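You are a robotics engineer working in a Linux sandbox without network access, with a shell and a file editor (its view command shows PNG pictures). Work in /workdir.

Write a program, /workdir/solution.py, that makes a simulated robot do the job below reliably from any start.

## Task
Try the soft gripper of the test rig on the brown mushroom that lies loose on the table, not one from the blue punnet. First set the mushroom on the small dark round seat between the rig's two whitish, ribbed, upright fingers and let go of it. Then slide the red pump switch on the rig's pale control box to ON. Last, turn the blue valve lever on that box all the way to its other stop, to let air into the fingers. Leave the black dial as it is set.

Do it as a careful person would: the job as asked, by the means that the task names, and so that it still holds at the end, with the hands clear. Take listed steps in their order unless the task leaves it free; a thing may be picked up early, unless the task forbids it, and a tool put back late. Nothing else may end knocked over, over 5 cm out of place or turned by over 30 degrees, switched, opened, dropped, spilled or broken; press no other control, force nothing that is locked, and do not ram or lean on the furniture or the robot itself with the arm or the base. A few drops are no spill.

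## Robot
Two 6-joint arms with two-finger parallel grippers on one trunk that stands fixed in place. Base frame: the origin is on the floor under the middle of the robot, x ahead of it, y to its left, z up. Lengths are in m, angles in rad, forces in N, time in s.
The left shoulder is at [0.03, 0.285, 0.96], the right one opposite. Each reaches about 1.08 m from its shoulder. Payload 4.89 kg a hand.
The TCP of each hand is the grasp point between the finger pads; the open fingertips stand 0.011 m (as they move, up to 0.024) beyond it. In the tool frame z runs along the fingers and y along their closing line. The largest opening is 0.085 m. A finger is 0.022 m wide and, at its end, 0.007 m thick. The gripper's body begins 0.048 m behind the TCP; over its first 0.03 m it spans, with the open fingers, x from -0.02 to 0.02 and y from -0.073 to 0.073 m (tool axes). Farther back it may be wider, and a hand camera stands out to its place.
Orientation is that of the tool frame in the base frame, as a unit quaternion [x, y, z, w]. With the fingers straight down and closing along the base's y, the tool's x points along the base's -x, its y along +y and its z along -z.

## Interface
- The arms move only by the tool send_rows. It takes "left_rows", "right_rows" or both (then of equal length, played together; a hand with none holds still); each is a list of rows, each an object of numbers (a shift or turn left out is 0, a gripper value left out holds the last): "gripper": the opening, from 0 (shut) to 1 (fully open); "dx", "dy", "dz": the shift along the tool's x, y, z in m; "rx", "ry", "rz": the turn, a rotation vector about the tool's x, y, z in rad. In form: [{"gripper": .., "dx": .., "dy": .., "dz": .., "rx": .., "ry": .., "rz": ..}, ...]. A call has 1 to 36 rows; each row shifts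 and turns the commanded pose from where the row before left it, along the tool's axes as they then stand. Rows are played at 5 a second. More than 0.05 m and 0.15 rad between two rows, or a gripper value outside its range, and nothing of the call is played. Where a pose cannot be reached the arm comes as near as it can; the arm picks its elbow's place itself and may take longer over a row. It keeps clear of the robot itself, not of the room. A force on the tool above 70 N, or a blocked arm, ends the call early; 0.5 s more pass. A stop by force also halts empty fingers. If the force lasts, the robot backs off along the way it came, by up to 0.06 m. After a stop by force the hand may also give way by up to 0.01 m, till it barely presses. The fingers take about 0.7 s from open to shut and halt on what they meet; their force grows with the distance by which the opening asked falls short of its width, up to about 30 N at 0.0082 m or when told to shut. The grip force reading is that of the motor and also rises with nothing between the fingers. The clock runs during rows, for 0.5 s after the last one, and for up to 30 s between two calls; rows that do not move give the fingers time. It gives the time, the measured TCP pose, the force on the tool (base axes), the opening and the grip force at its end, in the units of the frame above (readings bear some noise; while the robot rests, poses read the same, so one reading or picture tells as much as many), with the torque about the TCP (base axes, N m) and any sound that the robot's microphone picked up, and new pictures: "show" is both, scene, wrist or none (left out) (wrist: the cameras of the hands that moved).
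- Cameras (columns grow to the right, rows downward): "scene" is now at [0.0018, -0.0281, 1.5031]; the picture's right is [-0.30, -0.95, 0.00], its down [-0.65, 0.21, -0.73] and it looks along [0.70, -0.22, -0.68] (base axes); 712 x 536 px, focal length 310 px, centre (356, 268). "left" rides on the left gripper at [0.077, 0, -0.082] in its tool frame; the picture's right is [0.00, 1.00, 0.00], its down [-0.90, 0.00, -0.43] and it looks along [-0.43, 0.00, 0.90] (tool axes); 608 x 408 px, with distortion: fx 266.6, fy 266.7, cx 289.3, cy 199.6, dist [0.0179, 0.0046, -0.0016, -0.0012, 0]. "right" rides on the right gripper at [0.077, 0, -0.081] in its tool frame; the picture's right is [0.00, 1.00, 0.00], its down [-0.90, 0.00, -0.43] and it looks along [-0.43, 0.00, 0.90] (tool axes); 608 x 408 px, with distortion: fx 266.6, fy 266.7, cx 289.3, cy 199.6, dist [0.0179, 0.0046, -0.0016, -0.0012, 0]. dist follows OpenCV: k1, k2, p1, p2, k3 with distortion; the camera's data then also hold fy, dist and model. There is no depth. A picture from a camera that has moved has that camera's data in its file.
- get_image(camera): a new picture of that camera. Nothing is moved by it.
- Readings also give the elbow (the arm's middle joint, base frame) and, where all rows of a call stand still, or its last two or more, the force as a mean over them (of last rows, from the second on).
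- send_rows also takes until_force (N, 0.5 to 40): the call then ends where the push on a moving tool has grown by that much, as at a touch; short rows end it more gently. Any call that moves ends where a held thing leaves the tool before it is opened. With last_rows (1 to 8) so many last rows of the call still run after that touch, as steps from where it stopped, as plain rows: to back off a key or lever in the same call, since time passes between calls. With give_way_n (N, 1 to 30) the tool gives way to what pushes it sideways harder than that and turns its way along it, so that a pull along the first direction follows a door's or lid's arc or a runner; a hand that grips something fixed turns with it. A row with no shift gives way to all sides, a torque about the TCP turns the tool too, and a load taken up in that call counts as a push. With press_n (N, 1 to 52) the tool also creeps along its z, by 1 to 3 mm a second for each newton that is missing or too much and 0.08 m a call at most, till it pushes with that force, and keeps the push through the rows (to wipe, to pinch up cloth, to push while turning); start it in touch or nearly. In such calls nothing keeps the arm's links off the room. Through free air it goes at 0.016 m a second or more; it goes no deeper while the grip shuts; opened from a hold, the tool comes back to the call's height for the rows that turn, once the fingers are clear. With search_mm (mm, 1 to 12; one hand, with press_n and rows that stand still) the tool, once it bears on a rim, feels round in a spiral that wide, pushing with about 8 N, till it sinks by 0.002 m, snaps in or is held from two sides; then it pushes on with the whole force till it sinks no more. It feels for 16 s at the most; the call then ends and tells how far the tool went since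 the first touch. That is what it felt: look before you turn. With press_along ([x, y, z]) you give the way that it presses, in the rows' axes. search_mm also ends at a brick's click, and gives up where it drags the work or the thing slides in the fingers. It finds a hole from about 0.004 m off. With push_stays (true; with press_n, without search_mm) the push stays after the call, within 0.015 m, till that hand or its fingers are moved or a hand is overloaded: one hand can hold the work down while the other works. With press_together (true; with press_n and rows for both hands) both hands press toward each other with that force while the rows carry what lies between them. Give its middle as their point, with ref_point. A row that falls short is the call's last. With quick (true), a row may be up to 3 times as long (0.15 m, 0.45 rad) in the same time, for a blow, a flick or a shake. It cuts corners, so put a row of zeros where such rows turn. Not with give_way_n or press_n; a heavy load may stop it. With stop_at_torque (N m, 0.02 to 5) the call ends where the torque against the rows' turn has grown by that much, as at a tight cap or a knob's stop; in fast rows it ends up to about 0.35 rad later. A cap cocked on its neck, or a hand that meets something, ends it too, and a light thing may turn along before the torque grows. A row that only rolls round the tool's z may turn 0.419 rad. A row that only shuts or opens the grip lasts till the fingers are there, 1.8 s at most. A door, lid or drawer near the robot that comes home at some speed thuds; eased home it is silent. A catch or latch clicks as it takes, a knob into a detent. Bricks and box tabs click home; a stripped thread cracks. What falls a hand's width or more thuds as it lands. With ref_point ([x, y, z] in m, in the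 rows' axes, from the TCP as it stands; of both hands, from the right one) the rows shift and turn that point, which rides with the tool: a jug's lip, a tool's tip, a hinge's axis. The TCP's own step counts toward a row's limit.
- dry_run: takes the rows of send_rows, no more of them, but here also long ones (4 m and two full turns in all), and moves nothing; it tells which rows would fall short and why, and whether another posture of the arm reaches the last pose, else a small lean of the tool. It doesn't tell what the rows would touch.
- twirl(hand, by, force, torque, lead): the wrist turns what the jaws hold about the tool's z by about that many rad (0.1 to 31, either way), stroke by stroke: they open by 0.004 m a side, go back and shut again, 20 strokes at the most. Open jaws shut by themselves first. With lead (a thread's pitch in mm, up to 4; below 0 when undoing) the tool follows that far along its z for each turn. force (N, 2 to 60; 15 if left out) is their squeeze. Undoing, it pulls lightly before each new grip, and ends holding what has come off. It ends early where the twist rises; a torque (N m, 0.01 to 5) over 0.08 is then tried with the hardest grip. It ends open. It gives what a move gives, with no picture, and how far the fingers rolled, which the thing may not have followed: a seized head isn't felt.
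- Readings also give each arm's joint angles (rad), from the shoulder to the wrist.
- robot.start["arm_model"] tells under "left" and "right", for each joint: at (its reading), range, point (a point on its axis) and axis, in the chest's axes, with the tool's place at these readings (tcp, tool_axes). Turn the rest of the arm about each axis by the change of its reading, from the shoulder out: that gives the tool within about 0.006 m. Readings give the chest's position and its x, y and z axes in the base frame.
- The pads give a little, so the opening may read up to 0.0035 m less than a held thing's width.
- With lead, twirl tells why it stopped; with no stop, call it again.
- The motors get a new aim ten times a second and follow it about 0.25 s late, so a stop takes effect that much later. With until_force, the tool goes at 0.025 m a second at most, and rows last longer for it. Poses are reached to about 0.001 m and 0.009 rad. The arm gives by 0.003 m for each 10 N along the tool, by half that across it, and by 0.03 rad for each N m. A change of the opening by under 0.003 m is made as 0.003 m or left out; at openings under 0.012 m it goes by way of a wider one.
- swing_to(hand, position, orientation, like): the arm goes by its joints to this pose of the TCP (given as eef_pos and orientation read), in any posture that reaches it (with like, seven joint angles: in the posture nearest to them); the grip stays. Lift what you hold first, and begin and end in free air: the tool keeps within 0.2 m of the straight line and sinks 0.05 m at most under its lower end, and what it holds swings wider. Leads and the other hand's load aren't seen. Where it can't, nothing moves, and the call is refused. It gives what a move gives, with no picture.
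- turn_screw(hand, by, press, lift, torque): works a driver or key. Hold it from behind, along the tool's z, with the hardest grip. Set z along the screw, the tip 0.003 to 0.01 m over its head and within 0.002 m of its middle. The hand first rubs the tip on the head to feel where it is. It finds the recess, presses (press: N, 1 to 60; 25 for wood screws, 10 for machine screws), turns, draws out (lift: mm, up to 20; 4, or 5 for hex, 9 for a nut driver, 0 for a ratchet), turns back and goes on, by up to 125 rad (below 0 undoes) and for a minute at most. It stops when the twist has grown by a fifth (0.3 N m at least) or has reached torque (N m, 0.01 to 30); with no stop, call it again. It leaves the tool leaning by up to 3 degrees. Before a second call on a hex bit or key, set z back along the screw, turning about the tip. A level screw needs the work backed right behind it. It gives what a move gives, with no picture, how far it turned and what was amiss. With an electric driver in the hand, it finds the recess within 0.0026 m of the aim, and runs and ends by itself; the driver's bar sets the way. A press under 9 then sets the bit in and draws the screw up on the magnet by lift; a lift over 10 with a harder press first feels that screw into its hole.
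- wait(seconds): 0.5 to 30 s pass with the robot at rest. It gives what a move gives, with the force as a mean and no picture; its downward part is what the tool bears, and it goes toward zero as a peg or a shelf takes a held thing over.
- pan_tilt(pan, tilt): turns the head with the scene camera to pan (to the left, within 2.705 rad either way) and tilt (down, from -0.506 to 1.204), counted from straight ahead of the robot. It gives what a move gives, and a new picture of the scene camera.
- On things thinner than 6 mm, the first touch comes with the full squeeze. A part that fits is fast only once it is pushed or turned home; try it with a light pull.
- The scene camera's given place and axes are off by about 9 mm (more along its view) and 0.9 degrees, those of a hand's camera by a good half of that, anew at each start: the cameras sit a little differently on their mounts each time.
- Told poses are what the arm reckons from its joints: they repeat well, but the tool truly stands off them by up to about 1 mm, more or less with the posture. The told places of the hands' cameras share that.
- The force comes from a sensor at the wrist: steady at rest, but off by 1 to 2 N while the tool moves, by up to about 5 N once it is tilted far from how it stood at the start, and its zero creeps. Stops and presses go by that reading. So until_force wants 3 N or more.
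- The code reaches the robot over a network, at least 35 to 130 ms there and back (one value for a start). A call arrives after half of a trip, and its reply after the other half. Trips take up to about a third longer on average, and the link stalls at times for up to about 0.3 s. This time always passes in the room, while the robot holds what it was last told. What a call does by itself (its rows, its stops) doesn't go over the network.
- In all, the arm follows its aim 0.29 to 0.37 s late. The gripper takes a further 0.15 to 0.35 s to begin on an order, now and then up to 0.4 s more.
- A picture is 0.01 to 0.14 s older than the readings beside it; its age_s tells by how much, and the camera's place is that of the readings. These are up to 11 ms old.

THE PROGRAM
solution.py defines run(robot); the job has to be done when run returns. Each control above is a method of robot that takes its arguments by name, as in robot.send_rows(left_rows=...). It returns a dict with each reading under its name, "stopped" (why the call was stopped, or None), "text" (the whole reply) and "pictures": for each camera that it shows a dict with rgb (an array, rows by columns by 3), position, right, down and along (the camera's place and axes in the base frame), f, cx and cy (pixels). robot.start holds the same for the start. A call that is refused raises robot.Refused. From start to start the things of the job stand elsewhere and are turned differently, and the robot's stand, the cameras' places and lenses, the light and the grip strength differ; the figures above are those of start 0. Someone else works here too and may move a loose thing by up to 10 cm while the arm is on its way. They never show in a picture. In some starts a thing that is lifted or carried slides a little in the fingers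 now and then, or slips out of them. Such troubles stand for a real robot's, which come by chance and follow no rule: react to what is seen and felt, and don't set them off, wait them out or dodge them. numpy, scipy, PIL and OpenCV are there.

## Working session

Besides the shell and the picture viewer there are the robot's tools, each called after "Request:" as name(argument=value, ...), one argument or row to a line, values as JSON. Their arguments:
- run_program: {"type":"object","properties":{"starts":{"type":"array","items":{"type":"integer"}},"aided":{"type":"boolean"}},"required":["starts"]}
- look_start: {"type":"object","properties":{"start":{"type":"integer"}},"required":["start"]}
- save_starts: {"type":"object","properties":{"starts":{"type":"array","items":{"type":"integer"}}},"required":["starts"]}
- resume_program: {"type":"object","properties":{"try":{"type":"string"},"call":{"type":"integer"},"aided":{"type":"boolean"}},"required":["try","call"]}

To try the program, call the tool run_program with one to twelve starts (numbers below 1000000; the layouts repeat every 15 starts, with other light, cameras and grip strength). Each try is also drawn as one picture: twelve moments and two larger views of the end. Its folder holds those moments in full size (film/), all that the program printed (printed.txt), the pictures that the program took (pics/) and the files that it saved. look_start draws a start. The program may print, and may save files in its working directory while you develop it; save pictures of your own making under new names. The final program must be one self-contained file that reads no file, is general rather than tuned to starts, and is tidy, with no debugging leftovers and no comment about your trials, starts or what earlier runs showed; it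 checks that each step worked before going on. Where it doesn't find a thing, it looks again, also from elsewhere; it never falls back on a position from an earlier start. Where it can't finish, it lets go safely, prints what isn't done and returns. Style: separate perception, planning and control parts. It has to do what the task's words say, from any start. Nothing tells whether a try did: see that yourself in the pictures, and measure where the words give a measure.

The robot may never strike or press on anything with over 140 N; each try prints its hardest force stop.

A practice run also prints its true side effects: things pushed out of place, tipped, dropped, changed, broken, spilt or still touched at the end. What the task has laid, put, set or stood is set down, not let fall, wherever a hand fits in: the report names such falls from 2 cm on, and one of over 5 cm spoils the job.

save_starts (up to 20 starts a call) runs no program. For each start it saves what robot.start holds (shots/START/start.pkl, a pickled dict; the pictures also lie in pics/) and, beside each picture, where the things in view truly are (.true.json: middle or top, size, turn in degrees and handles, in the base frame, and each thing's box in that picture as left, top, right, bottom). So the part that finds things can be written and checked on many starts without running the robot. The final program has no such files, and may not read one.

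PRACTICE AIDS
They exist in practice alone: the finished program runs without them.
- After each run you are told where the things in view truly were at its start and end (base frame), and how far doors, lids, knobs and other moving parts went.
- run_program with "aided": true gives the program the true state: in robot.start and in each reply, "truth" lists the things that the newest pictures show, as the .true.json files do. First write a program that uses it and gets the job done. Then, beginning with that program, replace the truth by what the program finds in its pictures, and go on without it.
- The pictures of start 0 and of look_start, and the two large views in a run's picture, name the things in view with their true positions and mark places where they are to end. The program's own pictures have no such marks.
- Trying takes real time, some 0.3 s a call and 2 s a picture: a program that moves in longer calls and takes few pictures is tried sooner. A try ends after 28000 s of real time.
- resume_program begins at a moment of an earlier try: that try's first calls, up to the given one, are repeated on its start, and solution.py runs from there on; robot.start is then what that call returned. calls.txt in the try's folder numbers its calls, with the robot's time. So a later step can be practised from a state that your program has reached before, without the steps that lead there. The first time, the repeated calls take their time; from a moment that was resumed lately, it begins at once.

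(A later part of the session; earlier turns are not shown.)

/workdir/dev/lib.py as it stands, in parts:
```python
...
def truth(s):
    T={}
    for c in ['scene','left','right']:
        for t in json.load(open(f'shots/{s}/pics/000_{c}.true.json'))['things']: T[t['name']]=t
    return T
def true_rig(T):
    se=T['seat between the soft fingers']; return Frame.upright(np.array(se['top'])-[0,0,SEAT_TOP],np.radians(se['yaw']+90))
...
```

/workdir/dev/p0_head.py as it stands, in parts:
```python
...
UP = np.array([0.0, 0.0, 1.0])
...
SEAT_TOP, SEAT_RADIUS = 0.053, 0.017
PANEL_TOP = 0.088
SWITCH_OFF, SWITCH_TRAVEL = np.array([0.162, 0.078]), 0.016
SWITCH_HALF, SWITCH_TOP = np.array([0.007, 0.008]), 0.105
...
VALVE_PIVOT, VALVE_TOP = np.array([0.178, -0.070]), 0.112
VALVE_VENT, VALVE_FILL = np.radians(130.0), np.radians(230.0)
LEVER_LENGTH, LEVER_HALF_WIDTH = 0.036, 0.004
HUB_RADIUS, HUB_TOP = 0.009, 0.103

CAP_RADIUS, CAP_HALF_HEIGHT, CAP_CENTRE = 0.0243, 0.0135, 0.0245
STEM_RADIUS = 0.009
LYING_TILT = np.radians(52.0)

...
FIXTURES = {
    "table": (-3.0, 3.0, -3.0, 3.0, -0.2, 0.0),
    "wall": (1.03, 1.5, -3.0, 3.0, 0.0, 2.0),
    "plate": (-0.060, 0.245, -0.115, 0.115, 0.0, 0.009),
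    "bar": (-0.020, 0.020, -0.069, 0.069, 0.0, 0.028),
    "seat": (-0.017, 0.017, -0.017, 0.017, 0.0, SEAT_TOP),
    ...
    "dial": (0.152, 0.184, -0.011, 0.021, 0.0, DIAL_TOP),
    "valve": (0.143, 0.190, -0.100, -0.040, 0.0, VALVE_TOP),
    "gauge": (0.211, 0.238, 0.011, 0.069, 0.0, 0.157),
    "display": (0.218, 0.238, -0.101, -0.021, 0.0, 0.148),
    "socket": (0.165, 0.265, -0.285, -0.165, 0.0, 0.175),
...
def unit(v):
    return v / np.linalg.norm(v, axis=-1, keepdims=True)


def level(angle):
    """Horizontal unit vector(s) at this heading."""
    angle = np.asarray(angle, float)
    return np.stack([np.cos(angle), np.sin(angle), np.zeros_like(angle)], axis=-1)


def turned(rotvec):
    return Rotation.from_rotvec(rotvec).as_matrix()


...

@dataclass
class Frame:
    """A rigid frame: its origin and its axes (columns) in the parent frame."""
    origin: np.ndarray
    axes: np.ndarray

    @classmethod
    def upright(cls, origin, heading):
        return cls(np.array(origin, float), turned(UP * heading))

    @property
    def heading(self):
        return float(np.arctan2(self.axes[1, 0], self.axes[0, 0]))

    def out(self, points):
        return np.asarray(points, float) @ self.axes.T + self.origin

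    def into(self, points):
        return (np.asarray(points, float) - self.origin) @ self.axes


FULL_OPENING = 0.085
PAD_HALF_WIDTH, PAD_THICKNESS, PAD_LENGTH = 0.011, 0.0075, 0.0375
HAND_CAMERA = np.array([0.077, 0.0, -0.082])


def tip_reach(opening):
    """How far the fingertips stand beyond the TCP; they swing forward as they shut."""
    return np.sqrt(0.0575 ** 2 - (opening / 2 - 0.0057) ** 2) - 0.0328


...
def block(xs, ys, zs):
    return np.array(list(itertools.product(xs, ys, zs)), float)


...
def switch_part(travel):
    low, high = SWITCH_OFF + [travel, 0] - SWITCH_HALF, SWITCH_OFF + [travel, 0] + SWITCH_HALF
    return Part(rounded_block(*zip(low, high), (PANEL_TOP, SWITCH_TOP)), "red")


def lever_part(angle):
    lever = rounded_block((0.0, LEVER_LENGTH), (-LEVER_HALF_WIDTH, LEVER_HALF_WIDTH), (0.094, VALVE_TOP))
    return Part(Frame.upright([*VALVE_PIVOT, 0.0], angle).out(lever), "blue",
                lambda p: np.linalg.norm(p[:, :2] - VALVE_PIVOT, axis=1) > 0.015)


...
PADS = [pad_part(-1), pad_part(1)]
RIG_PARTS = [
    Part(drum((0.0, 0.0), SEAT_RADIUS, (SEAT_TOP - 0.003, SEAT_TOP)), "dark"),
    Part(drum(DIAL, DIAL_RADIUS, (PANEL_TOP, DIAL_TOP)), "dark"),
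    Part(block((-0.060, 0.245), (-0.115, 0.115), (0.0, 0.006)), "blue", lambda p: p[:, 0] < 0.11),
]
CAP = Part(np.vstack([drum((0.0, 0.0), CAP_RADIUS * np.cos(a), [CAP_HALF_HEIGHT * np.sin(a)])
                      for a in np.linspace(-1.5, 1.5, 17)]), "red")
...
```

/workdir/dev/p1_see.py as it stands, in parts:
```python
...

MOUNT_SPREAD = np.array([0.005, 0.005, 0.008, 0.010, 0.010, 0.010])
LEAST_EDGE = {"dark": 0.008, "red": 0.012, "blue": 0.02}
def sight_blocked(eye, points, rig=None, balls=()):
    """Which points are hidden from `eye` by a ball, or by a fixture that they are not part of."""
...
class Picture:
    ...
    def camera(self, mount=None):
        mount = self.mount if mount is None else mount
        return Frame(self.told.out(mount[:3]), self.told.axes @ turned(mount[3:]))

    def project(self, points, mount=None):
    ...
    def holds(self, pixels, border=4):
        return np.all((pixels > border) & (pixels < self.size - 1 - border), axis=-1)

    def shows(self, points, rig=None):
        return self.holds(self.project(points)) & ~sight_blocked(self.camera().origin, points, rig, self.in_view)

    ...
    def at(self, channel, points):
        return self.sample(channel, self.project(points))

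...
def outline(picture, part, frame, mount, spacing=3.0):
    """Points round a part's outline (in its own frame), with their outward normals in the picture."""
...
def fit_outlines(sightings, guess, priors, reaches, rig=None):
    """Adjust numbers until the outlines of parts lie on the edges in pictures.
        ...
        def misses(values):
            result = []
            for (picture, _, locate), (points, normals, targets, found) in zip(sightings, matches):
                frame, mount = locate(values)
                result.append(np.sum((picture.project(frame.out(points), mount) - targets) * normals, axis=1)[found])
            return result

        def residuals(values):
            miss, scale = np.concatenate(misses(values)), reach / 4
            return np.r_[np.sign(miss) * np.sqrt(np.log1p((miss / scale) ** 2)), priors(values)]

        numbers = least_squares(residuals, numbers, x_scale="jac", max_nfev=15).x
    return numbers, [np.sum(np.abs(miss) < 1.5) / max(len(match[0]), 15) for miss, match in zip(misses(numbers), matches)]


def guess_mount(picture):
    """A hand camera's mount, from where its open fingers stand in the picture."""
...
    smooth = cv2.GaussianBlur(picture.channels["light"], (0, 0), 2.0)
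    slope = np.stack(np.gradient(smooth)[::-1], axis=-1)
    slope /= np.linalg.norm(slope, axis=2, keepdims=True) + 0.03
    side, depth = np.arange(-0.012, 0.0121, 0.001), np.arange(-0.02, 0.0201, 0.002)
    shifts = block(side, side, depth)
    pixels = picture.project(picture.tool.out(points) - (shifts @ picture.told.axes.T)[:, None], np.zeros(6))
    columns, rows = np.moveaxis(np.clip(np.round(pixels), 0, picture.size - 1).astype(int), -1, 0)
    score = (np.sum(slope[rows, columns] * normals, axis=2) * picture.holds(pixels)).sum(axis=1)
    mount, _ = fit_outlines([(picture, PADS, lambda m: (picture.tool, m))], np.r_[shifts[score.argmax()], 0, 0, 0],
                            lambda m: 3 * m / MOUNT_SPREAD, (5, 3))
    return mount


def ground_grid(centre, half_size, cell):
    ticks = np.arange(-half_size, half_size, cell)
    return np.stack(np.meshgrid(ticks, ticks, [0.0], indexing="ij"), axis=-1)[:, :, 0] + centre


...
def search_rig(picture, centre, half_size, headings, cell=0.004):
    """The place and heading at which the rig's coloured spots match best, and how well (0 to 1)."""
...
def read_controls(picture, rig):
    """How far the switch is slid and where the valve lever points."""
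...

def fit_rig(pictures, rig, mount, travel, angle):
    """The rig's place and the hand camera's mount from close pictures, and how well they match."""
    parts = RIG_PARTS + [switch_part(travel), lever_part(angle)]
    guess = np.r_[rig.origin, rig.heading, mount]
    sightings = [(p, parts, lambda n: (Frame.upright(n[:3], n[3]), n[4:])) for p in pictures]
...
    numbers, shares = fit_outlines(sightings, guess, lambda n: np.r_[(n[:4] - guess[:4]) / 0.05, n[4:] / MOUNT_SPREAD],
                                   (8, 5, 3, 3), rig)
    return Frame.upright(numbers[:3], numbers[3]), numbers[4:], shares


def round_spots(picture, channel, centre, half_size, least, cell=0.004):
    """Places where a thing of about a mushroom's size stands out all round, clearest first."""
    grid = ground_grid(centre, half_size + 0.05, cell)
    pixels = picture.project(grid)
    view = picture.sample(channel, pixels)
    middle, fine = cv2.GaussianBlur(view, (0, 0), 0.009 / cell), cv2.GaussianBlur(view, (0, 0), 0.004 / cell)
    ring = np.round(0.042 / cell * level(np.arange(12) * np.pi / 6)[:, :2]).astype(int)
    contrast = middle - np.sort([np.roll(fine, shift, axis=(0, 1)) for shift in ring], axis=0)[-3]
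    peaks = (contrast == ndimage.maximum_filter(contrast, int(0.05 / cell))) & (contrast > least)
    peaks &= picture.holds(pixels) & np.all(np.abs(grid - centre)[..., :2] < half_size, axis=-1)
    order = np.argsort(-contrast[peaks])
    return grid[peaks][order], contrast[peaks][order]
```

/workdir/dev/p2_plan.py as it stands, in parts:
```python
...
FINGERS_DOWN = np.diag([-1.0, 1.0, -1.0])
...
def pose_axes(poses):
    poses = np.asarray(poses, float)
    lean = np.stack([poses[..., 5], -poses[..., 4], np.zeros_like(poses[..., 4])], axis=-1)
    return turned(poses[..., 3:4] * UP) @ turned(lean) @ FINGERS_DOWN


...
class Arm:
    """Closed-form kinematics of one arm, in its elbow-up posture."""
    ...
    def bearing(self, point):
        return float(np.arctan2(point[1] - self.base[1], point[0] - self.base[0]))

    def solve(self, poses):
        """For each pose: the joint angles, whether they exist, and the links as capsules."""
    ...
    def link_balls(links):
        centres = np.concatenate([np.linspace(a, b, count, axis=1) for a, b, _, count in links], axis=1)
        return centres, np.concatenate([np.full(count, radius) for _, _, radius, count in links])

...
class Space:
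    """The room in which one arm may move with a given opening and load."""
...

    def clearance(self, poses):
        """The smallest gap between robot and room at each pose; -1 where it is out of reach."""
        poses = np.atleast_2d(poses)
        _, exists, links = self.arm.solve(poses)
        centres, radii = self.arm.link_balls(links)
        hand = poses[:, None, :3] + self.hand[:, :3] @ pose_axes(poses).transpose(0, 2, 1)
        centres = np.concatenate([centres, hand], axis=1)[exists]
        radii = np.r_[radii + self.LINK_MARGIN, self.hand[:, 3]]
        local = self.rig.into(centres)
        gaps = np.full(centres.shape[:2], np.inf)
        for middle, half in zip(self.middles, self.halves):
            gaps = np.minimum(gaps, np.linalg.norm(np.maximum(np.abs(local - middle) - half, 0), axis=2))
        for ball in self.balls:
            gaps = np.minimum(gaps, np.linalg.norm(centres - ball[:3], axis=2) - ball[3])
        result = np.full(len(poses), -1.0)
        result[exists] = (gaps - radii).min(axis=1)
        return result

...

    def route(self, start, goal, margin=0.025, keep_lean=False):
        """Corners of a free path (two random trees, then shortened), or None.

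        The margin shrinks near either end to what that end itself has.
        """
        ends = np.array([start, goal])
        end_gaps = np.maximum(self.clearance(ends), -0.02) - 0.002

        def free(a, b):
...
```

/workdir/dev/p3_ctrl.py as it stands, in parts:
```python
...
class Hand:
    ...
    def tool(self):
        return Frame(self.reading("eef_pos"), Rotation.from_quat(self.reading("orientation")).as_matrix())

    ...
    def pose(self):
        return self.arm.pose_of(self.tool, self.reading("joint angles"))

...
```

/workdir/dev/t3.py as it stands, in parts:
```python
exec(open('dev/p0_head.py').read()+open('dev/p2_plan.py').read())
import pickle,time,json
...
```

```bash
cd /workdir && python3 - <<'E'
s=open('dev/p0_head.py').read()
a=s.index('@dataclass\nclass Mushroom')
s=s[:a]+'''@dataclass
class Mushroom:
    """The middle of the cap, and the direction from the stem to the cap."""
    centre: np.ndarray
    axis: np.ndarray

    @property
    def frame(self):
        across = unit(np.cross(self.axis, np.eye(3)[np.abs(self.axis).argmin()]))
        return Frame(self.centre, np.c_[across, np.cross(self.axis, across), self.axis])

    @property
    def tilt(self):
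        return float(np.arccos(np.clip(self.axis[2], -1, 1)))

    def extent(self, directions):
        """How far the mushroom reaches from the middle of its cap in these directions."""
        along = directions @ self.axis
        across = np.sqrt(np.maximum(1 - along ** 2, 0))
        return np.maximum(np.hypot(CAP_RADIUS * across, CAP_HALF_HEIGHT * along),
                          STEM_RADIUS * across - CAP_CENTRE * along)

    def into(self, frame):
        return Mushroom(frame.into(self.centre), self.axis @ frame.axes)

    def out_of(self, frame):
        return Mushroom(frame.out(self.centre), frame.axes @ self.axis)
'''
s=s.replace('''    "valve": (0.143, 0.190, -0.100, -0.040, 0.0, VALVE_TOP),
''','''    "valve": (0.143, 0.190, -0.100, -0.040, 0.0, VALVE_TOP),
    "valve hub": (0.171, 0.187, -0.077, -0.063, 0.0, 0.103),
''').replace("HUB_RADIUS, HUB_TOP = 0.009, 0.103\n","").replace('''    "plate": (-0.060''','''    "mats": (-0.070, 0.350, 0.180, 1.000, 0.0, 0.010),
    "plate": (-0.060''').replace("LYING_TILT = np.radians(52.0)","LYING_TILT, LYING_CENTRE = np.radians(52.0), 0.021")
open('dev/p0_head.py','w').write(s)

s=open('dev/p1_see.py').read()
s=s.replace("MOUNT_SPREAD = np.array([0.005, 0.005, 0.008, 0.010, 0.010, 0.010])","MOUNT_SPREAD = np.array([0.003, 0.003, 0.006, 0.006, 0.006, 0.006])")
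a=s.index('def guess_mount'); b=s.index('def ground_grid')
s=s[:a]+'''def guess_mount(pictures):
    """A hand camera's mount, from where its open fingers stand in its pictures."""
    side, depth = np.arange(-0.012, 0.0121, 0.001), np.arange(-0.02, 0.0201, 0.002)
    shifts, score = block(side, side, depth), 0.0
    for picture in pictures:
        points, normals = map(np.concatenate, zip(*(outline(picture, p, picture.tool, np.zeros(6), 6.0) for p in PADS)))
        slope = np.stack(np.gradient(cv2.GaussianBlur(picture.channels["light"], (0, 0), 2.0))[::-1], axis=-1)
        slope /= np.linalg.norm(slope, axis=2, keepdims=True) + 0.03
        pixels = picture.project(picture.tool.out(points) - (shifts @ picture.told.axes.T)[:, None], np.zeros(6))
        columns, rows = np.moveaxis(np.clip(np.round(pixels), 0, picture.size - 1).astype(int), -1, 0)
        score = score + (np.sum(slope[rows, columns] * normals, axis=2) * picture.holds(pixels)).sum(axis=1)
    sightings = [(p, PADS, lambda mount, p=p: (p.tool, mount)) for p in pictures]
    return fit_outlines(sightings, np.r_[shifts[score.argmax()], 0, 0, 0], lambda m: 2 * m / MOUNT_SPREAD, (5, 3))[0]


'''+s[b:]
a=s.index('def fit_rig'); b=s.index('def round_spots')
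s=s[:a]+'''def measure_rig(pictures, rough):
    """The rig's place and the hand camera's mount from close pictures, and how well they match."""
    mount = guess_mount(pictures)
    for picture in pictures:
        picture.mount = mount
    headings = rough.heading + np.radians(np.arange(-12.0, 12.1))
    rig, _ = max((search_rig(p, rough.origin, 0.08, headings, 0.002) for p in pictures), key=lambda found: found[1])
    travel, angle = read_controls(pictures[-1], rig)
    parts = RIG_PARTS + [switch_part(travel), lever_part(angle)]
    guess = np.r_[rig.origin, rig.heading, mount]
    sightings = [(p, parts, lambda n: (Frame.upright(n[:3], n[3]), n[4:])) for p in pictures]
    sightings += [(p, PADS, lambda n, p=p: (p.tool, n[4:])) for p in pictures]
    numbers, shares = fit_outlines(sightings, guess, lambda n: np.r_[(n[:4] - guess[:4]) / 0.05, n[4:] / MOUNT_SPREAD],
                                   (8, 5, 3, 3), rig)
    return Frame.upright(numbers[:3], numbers[3]), numbers[4:], min(shares)


'''.replace('''    parts = RIG_PARTS + [switch_part(travel), lever_part(angle)]
''','''    parts = RIG_PARTS + [switch_part(SWITCH_TRAVEL * (travel > SWITCH_TRAVEL / 2)),
                         lever_part(VALVE_FILL if angle > np.pi else VALVE_VENT)]
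''')+s[b:]
s=s.replace('''    order = np.argsort(-contrast[peaks])
    return grid[peaks][order], contrast[peaks][order]
''','''    return grid[peaks][np.argsort(-contrast[peaks])]


def bench_spots(picture, rig, channel, least):
    """Round spots that lie in plain view on the part of the bench round the rig."""
    spots = round_spots(picture, channel, rig.out([-0.1, 0.35, CAP_CENTRE]), 0.72, least)
    x, y, _ = rig.into(spots).T
    spots = spots[(x > -0.41) & (x < 0.28) & (y > -0.35) & (y < 1.0)]
    boxes = np.array([box for box in FIXTURES.values() if box[5] > 0.04]).reshape(-1, 3, 2)
    local = rig.into(spots)[:, None]
    spots = spots[~np.all((local > boxes[..., 0]) & (local < boxes[..., 1]), axis=2).any(axis=1)]
    return spots[picture.shows(spots, rig)]


def brown_spots(picture, rig):
    """Where a loose mushroom may be: brown, darker than the bench, and not in anything blue."""
    rim = level(np.arange(16) * np.pi / 8)
    found = []
    for spot in bench_spots(picture, rig, "red", 0.06):
        core, ring = spot + 0.012 * rim, spot + 0.045 * rim
        red, blue, light = (np.median(picture.at(channel, core)) for channel in ("red", "blue", "light"))
        brown = 0.2 < red < -0.85 * blue and light < np.percentile(picture.at("light", ring), 75) - 0.15
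        if brown and np.percentile(picture.at("blue", ring), 80) < 0.4:
            found.append(spot)
    return found


def fruit_balls(picture, rig):
    """Balls round the green fruit that lie about, larger where they are seen from afar."""
    spots = bench_spots(picture, rig, "green", 0.25)
    return np.c_[spots, 0.034 + 0.025 * np.linalg.norm(spots - picture.camera().origin, axis=1)]


def fit_cap(pictures, guess, rig, lean_spread=0.01, reaches=(10, 5, 3)):
    """The mushroom near `guess` whose cap matches the pictures best, and the poorest match."""
    start = guess.frame
    spread = np.array([0.01, 0.01, 0.001 + 0.03 * lean_spread, lean_spread, lean_spread, 0.4])

    def frame(numbers):
        return Frame(start.origin + numbers[:3], turned(numbers[3:]) @ start.axes)

    sightings = [(p, [CAP], lambda n, p=p: (frame(n), p.mount)) for p in pictures]
    numbers, shares = fit_outlines(sightings, np.zeros(6), lambda n: n / spread, reaches, rig)
    return Mushroom(frame(numbers).origin, frame(numbers).axes[:, 2]), min(shares)


def stem_agrees(picture, mushroom):
    """Whether the end that faces the camera is pale if it is the stem, and brown if it is the cap."""
    sight = unit(picture.camera().origin - mushroom.centre)
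    facing = sight @ mushroom.axis
    end = mushroom.centre + mushroom.axis * (0.008 if facing > 0 else 0.002 - CAP_CENTRE)
    rim = Mushroom(np.zeros(3), sight).frame.out(level(np.arange(12) * np.pi / 6))
    cap_red = np.percentile(picture.at("red", mushroom.centre + 0.014 * rim), 70)
    return (np.median(picture.at("red", end + 0.003 * rim)) < 0.65 * cap_red) == (facing <= 0)


def resting_mushroom(pictures, spot, rig):
    """The mushroom at a brown spot, be it on its stem, on its cap or on its side, and how well it matches."""
    rests = [(UP, CAP_CENTRE), (-UP, CAP_HALF_HEIGHT)]
    rests += [(np.cos(LYING_TILT) * UP + np.sin(LYING_TILT) * level(k * np.pi / 3), LYING_CENTRE) for k in range(6)]
    ray = spot - pictures[-1].camera().origin
    fits = []
    for axis, height in rests:
        mushroom, match = fit_cap(pictures, Mushroom(spot + ray * (height - CAP_CENTRE) / ray[2], axis), rig)
        fits.append((mushroom, match - 0.15 * np.mean([not stem_agrees(p, mushroom) for p in pictures])))
    return max(fits, key=lambda fit: fit[1])
''')
s=s.replace('''    return numbers, [np.sum(np.abs(miss) < 1.5) / max(len(match[0]), 15) for miss, match in zip(misses(numbers), matches)]
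''','''    return numbers, [np.sum(np.exp(-(miss / 2) ** 2)) / max(len(match[0]), 15)
                     for miss, match in zip(misses(numbers), matches)]
''')
open('dev/p1_see.py','w').write(s)

s=open('dev/p2_plan.py').read()
a=s.index('    def clearance(self, poses):'); b=s.index('    def route(')
s=s[:a]+'''    def gaps(self, poses):
        """The gap between the robot and each obstacle at each pose; -1 where it is out of reach."""
        poses = np.atleast_2d(poses)
        _, exists, links = self.arm.solve(poses)
        centres, radii = self.arm.link_balls(links)
        hand = poses[:, None, :3] + self.hand[:, :3] @ pose_axes(poses).transpose(0, 2, 1)
        centres = np.concatenate([centres, hand], axis=1)
        radii = np.r_[radii + self.LINK_MARGIN, self.hand[:, 3]]
        local = self.rig.into(centres)
        distances = [np.linalg.norm(np.maximum(np.abs(local - middle) - half, 0), axis=2)
                     for middle, half in zip(self.middles, self.halves)]
        distances += [np.linalg.norm(centres - ball[:3], axis=2) - ball[3] for ball in self.balls]
        return np.where(exists[:, None], (np.array(distances) - radii).min(axis=2).T, -1.0)

    def clearance(self, poses):
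        return self.gaps(poses).min(axis=1)

    def best_paths(self, paths, costs, count=1, needed=0.003, roomy=0.02):
        """(cost, index) of the cheapest free paths; tight gaps and a stretched elbow add to the cost."""
        if not len(paths):
            return []
        joints, exists, _ = self.arm.solve(paths.reshape(-1, 6))
        slack = np.minimum(joints - self.arm.LIMITS[:, 0], self.arm.LIMITS[:, 1] - joints).reshape(len(paths), -1)
        costs = costs + 0.5 * np.maximum(1 - slack.min(axis=1) / 0.35, 0) ** 2
        order = [k for k in np.argsort(costs) if exists.reshape(len(paths), -1)[k].all()]
        found = []
        for first in range(0, len(order), 40):
            batch = order[first:first + 40]
            if len(found) == count and found[-1][0] <= costs[batch[0]]:
                break
            gaps = self.gaps(paths[batch].reshape(-1, 6)).reshape(len(batch), paths.shape[1], -1).min(axis=1)
            totals = costs[batch] + np.sum(np.maximum(1 - gaps / roomy, 0) ** 2, axis=1)
            found = sorted(found + [(t, k) for t, k, g in zip(totals, batch, gaps) if g.min() >= needed])[:count]
        return found

'''+s[b:]
s+='''

def orientations(step, most_pitch, most_roll):
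    """A grid of (spin, pitch, roll)."""
    return block(*(step * np.arange(-round(most / step), round(most / step) + 1) for most in (4.5, most_pitch, most_roll)))


def lean_cost(turns):
    return turns[:, 1] ** 2 + 1.5 * turns[:, 2] ** 2


def paths_through(places, turns):
    """Paths (path, corner, pose) that each keep one orientation; `places` has one array of points per corner."""
    return np.stack([np.c_[np.broadcast_to(place, turns.shape), turns] for place in places], axis=1)


VIEW_AIM = unit(np.array([-0.2, 0.0, 1.0]))


def plan_views(space, pose, points, distance, earlier=()):
    """Poses, best first, from which the hand camera sees these points from a new direction."""
    turns = np.tile(orientations(0.3, 0.9, 0.6), (2, 1))
    distances = np.repeat([distance, 1.3 * distance], len(turns) // 2)[:, None]
    axes, target = pose_axes(np.c_[np.zeros_like(turns), turns]), np.mean(points, axis=0)
    eyes = target - distances * (axes @ VIEW_AIM)
    costs = 0.5 * lean_cost(turns) + 0.05 * np.abs(turns[:, 0] - pose[3]) + distances[:, 0] / distance
    costs += [5 * sight_blocked(eye, points, space.rig).mean() for eye in eyes]
    for picture in earlier:
        apart = np.linalg.norm(unit(eyes - target) - unit(picture.camera().origin - target), axis=1)
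        costs += 2 * np.maximum(1 - apart / 0.45, 0)
    paths = paths_through([eyes - axes @ HAND_CAMERA], turns)
    return [paths[k, 0] for _, k in space.best_paths(paths, costs, count=4, needed=0.025, roomy=0.07)]


WORK_OPENING = 0.072
CARRY_HEIGHT = 0.016
HOVER = 0.06


@dataclass
class Grasp:
    """The poses over and round the mushroom, and how it then sits in the tool frame."""
    cost: float
    hover: np.ndarray
    pose: np.ndarray
    held: Mushroom


def load_balls(held):
    """Balls that cover a held mushroom, in the tool frame."""
    cap = held.frame.out((CAP_RADIUS - 0.0125) * level(np.arange(6) * np.pi / 3))
    return np.vstack([np.c_[cap, np.full(6, 0.0135)], np.r_[held.centre - 0.015 * held.axis, 0.0095]])


def righting_lean(up):
    """The (pitch, roll) at which these tool-frame directions point straight up."""
    hinge = np.cross(up @ FINGERS_DOWN, UP)
    lean = unit(hinge + 1e-12) * np.arccos(np.clip(-up[..., 2:], -1, 1))
    return np.stack([-lean[..., 1], lean[..., 0]], axis=-1)


def grasp_poses(mushroom, turns):
    """Poses with the pads either side of the cap, as deep as the surface under it allows."""
    axes = pose_axes(np.c_[np.zeros_like(turns), turns])
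    tool_x, tool_y, tool_z = axes.transpose(2, 0, 1)
    droop = PAD_HALF_WIDTH * np.abs(tool_x[:, 2]) + (WORK_OPENING / 2 + PAD_THICKNESS) * np.abs(tool_y[:, 2])
    depth = np.clip((mushroom.extent(-UP) - 0.0065 - droop) / -tool_z[:, 2], 0.007, 0.016)
    off_centre = (mushroom.extent(tool_y) - mushroom.extent(-tool_y)) / 2
    places = mushroom.centre + (depth - tip_reach(2 * CAP_RADIUS))[:, None] * tool_z + off_centre[:, None] * tool_y
    return np.c_[places, turns]


def plan_grasps(space, mushroom, most_lean, count):
    """The best grasps with which the mushroom stands straight at a lean of the hand up to `most_lean`."""
    turns = orientations(0.1, 1.0, 0.2)
    axes = pose_axes(np.c_[np.zeros_like(turns), turns])
    up = mushroom.axis @ axes * np.sign(mushroom.axis[2])
    lean = np.linalg.norm(righting_lean(up), axis=1)
    turns, axes, up, lean = (values[lean <= most_lean] for values in (turns, axes, up, lean))
    poses = grasp_poses(mushroom, turns)
    back = unit(UP - 2 * axes[:, :, 2])
    paths = paths_through([poses[:, :3] + share * HOVER * back for share in (1.0, 0.5, 0.0)]
                          + [poses[:, :3] + 0.02 * UP], turns)
    costs = 0.6 * lean_cost(turns) + lean ** 2 + 4 * up[:, 1] ** 2
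    costs += 0.01 * np.abs(turns[:, 0] - space.arm.bearing(mushroom.centre))
    return [Grasp(cost, paths[k, 0], poses[k], mushroom.into(Frame(poses[k, :3], axes[k])))
            for cost, k in space.best_paths(paths, costs, count)]


def put_poses(held, up, spot, spins):
    """Poses that stand the held mushroom on a spot with the tool-frame direction `up` upwards."""
    turns = np.c_[spins, np.tile(righting_lean(up), (len(spins), 1))]
    axes = pose_axes(np.c_[np.zeros_like(turns), turns])
    return np.c_[spot + held.extent(-up) * UP - axes @ held.centre, turns]


def plan_put(space, held, up, spot, spin, spins=np.arange(-4.5, 4.5, 0.075)):
    """(cost, pose) for setting the mushroom down and drawing the open hand back, or None."""
    poses = put_poses(held, up, spot, spins)
    back = unit(UP - 2 * pose_axes(poses)[:, :, 2])
    paths = paths_through([poses[:, :3] + share * HOVER * back for share in (0.0, 0.25, 0.5, 1.0)]
                          + [poses[:, :3] + CARRY_HEIGHT * UP], poses[:, 3:])
    found = space.best_paths(paths, 0.02 * np.abs(spins - spin))
    return (found[0][0], poses[found[0][1]]) if found else None


def standing_up(held):
    """The tool-frame direction that has to point up for the mushroom to rest on its stem or its cap."""
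    return held.axis if held.axis[2] < 0.4 else -held.axis


def plan_transfer(space, mushroom, spot, most_lean):
    """(cost, grasp) for standing the mushroom on a spot with one grasp, or None."""
    options = []
    for grasp in plan_grasps(space, mushroom, most_lean, 16):
        put = plan_put(space, grasp.held, standing_up(grasp.held), spot, grasp.pose[3])
        if put:
            options.append((grasp.cost + put[0], grasp))
    return min(options, key=lambda option: option[0], default=None)


def relay_spots(rig):
    """Places on the bench in front of the rig where the mushroom can be set down and taken anew."""
    return rig.out([(x, y, 0.0) for x in (-0.12, -0.17, -0.22) for y in (0.06, 0.13, 0.0)])


@dataclass
class Stroke:
    """How a control is pushed, in the rig frame: the face that is pushed, from its start to beyond its stop."""
    fixture: str
    points: np.ndarray
    directions: np.ndarray
    width: tuple
    top: float


def switch_stroke(travel):
    travels = np.r_[travel - 0.006, np.linspace(travel, SWITCH_TRAVEL, 3) - 0.003, SWITCH_TRAVEL + 0.005]
    points = np.r_[SWITCH_OFF, 0.0] + np.outer(travels - SWITCH_HALF[0], level(0.0))
    return Stroke("switch", points, level(0 * travels), (-SWITCH_HALF[1], SWITCH_HALF[1]), SWITCH_TOP)


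def valve_stroke(angle, radius=0.027):
    angles = np.r_[angle, np.linspace(angle, VALVE_FILL, 8) - 0.003 / radius, VALVE_FILL]
    lead = np.r_[-0.006, np.zeros(8), 0.006] - LEVER_HALF_WIDTH
    directions = level(angles + np.pi / 2)
    points = np.r_[VALVE_PIVOT, 0.0] + radius * level(angles) + lead[:, None] * directions
    return Stroke("valve", points, directions, (radius - LEVER_LENGTH + 0.001, radius), VALVE_TOP)


def plan_push(space, stroke):
    """(cost, path) for pushing a control with the shut fingertips, or None.

    The path: over the start, the start, the stroke, beyond the stop, backed off, lifted.
    """
    rig, turns = space.rig, orientations(0.15, 0.9, 0.6)
    points, directions = rig.out(stroke.points), stroke.directions @ rig.axes.T
    turns = turns[space.arm.solve(np.c_[np.tile(points[0] + stroke.top * UP, (len(turns), 1)), turns])[1]]
    axes = pose_axes(np.c_[np.zeros_like(turns), turns])
    tips = block(np.linspace(-1, 1, 7) * PAD_HALF_WIDTH, np.linspace(-0.007, 0.007, 5),
                 tip_reach(0.0) - np.arange(0.0, 0.031, 0.003)) @ axes.transpose(0, 2, 1)
    height = PANEL_TOP + 0.005 - tips[..., 2].min(axis=1)
    low = tips[..., 2] + height[:, None] < stroke.top
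    middle = np.sum(tips * low[..., None], axis=1) / low.sum(axis=1)[:, None] * [1, 1, 0]
    tips -= middle[:, None]
    places = []
    for point, direction in zip(points, directions):
        aside = tips @ np.cross(UP, direction)
        lead = np.where(low & (aside > stroke.width[0]) & (aside < stroke.width[1]), tips @ direction, 0).max(axis=1)
        places.append(point - lead[:, None] * direction - middle + height[:, None] * UP)
    backed = places[-2] - 0.002 * directions[-1]
    lift = 0.03 * unit(2 * UP - axes[:, :, 2])
    paths = paths_through([places[0] + lift, *places, backed, backed + lift], turns)
    askew = np.sin(2 * (turns[:, 0] - np.arctan2(directions[-1, 1], directions[-1, 0]))) ** 2
    found = space.best_paths(paths, lean_cost(turns) + 0.1 * askew, needed=0.002, roomy=0.015)
    return (found[0][0], paths[found[0][1]]) if found else None
'''
open('dev/p2_plan.py','w').write(s)
E
cat > dev/t10.py <<'E'
exec(open('dev/lib.py').read())
for s in range(15):
    T=truth(s); rig=true_rig(T); st=start(s); m=Mushroom(np.r_[T['brown mushroom']['centre'][:2],0.8245],UP)
    o=f'{s:2d}'
    for h in('left','right'):
        arm=Arm(h,st); sp=Space(arm,rig,[],WORK_OPENING); t=time.time()
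        d=plan_transfer(sp,m,rig.out([0,0,SEAT_TOP]),0.5); k='D'
        if not d: d=plan_transfer(sp,m,relay_spots(rig)[0],1.05); k='R'
        o+=f' | {h[0]} '+(f'{k} {d[0]:.2f} {d[1].pose[3:].round(2)}' if d else '-')
        for stroke in (switch_stroke(0.0),valve_stroke(VALVE_VENT)):
            p=plan_push(Space(arm,rig,[],0.0,ignore=[stroke.fixture]),stroke)
            o+=f' {stroke.fixture[0]}:'+(f'{p[0]:.2f} {p[1][0,3:].round(2)}' if p else '-')
        o+=f' {time.time()-t:.1f}s'
    print(o)
E
python3 dev/t10.py
```

```text
 0 | l - s:0.46 [-2.4  -0.15  0.15] v:0.69 [-3.15 -0.15  0.15] 2.6s | r D 0.58 [0.1 0.3 0.1] s:0.46 [-0.75 -0.15 -0.15] v:0.69 [-0.15 -0.15 -0.15] 3.2s
 1 | l D 0.13 [-1.4  0.   0. ] s:0.46 [ 0.    0.15 -0.15] v:0.98 [ 2.1  -0.45 -0.3 ] 1.1s | r - s:2.07 [-0.15  0.75 -0.6 ] v:- 3.4s
 2 | l D 0.11 [-1.4  0.   0. ] s:0.46 [ 0.   -0.15 -0.15] v:0.69 [-0.9   0.15  0.15] 1.8s | r R 1.45 [ 1.9 -0.8 -0.1] s:- v:1.51 [-0.45 -0.15  0.45] 4.7s
 3 | l D 0.12 [0.6 0.  0. ] s:0.82 [ 2.1  -0.6  -0.15] v:1.29 [ 1.35 -0.45 -0.45] 0.7s | r - s:0.46 [ 2.4  -0.15 -0.15] v:0.67 [-1.65 -0.15  0.15] 2.6s
 4 | l - s:0.46 [-2.4  -0.15  0.15] v:0.69 [-3.15 -0.15  0.15] 2.8s | r D 0.57 [0.2 0.3 0.1] s:0.46 [-0.75 -0.15 -0.15] v:0.69 [-0.15 -0.15 -0.15] 3.0s
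 5 | l D 0.12 [0.6 0.  0. ] s:0.82 [ 2.1  -0.6  -0.15] v:1.28 [ 1.35 -0.45 -0.45] 0.7s | r - s:0.46 [ 2.4  -0.15 -0.15] v:0.67 [-1.65 -0.15  0.15] 2.4s
 6 | l - s:0.46 [-2.4  -0.15  0.15] v:0.69 [-3.15 -0.15  0.15] 2.6s | r D 0.86 [0.2 0.4 0.1] s:0.46 [-0.75 -0.15 -0.15] v:0.68 [3.   0.   0.15] 3.2s
 7 | l D 0.13 [-1.3  0.   0. ] s:0.49 [ 0.    0.3  -0.15] v:1.19 [ 2.1 -0.6 -0.3] 0.9s | r - s:1.06 [-0.15  0.6  -0.45] v:- 3.6s
 8 | l - s:0.46 [-0.75 -0.15 -0.15] v:0.69 [-3.15 -0.15  0.15] 2.8s | r D 0.52 [0.1 0.3 0.1] s:0.46 [-0.75 -0.15 -0.15] v:0.68 [3.   0.   0.15] 3.1s
 9 | l D 0.26 [-0.6 -0.1  0. ] s:0.46 [ 0.    0.15 -0.15] v:0.83 [-1.05  0.3   0.3 ] 1.5s | r - s:- v:- 3.8s
10 | l D 0.44 [ 0.4 -0.2  0. ] s:0.46 [ 0.    0.15 -0.15] v:0.97 [-0.9   0.45  0.15] 1.4s | r R 0.72 [1.  0.3 0.1] s:0.68 [-0.15  0.45 -0.3 ] v:- 3.6s
11 | l D 0.27 [-0.7 -0.1  0. ] s:0.46 [ 0.    0.15 -0.15] v:0.83 [-1.05  0.3   0.3 ] 1.6s | r - s:- v:- 4.0s
12 | l D 0.13 [-1.  0.  0.] s:0.49 [ 0.    0.3  -0.15] v:1.19 [ 2.1 -0.6 -0.3] 0.9s | r - s:1.06 [-0.15  0.6  -0.45] v:- 3.5s
13 | l - s:0.46 [-0.75 -0.15 -0.15] v:0.69 [-3.15 -0.15  0.15] 2.6s | r R 1.69 [-2.4 -0.8  0.1] s:0.46 [-0.75 -0.15 -0.15] v:0.68 [3.   0.   0.15] 2.9s
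14 | l D 0.11 [-1.4  0.   0. ] s:0.46 [ 0.   -0.15 -0.15] v:0.69 [-0.9   0.15  0.15] 1.7s | r - s:- v:1.51 [-0.45 -0.15  0.45] 3.2s
```

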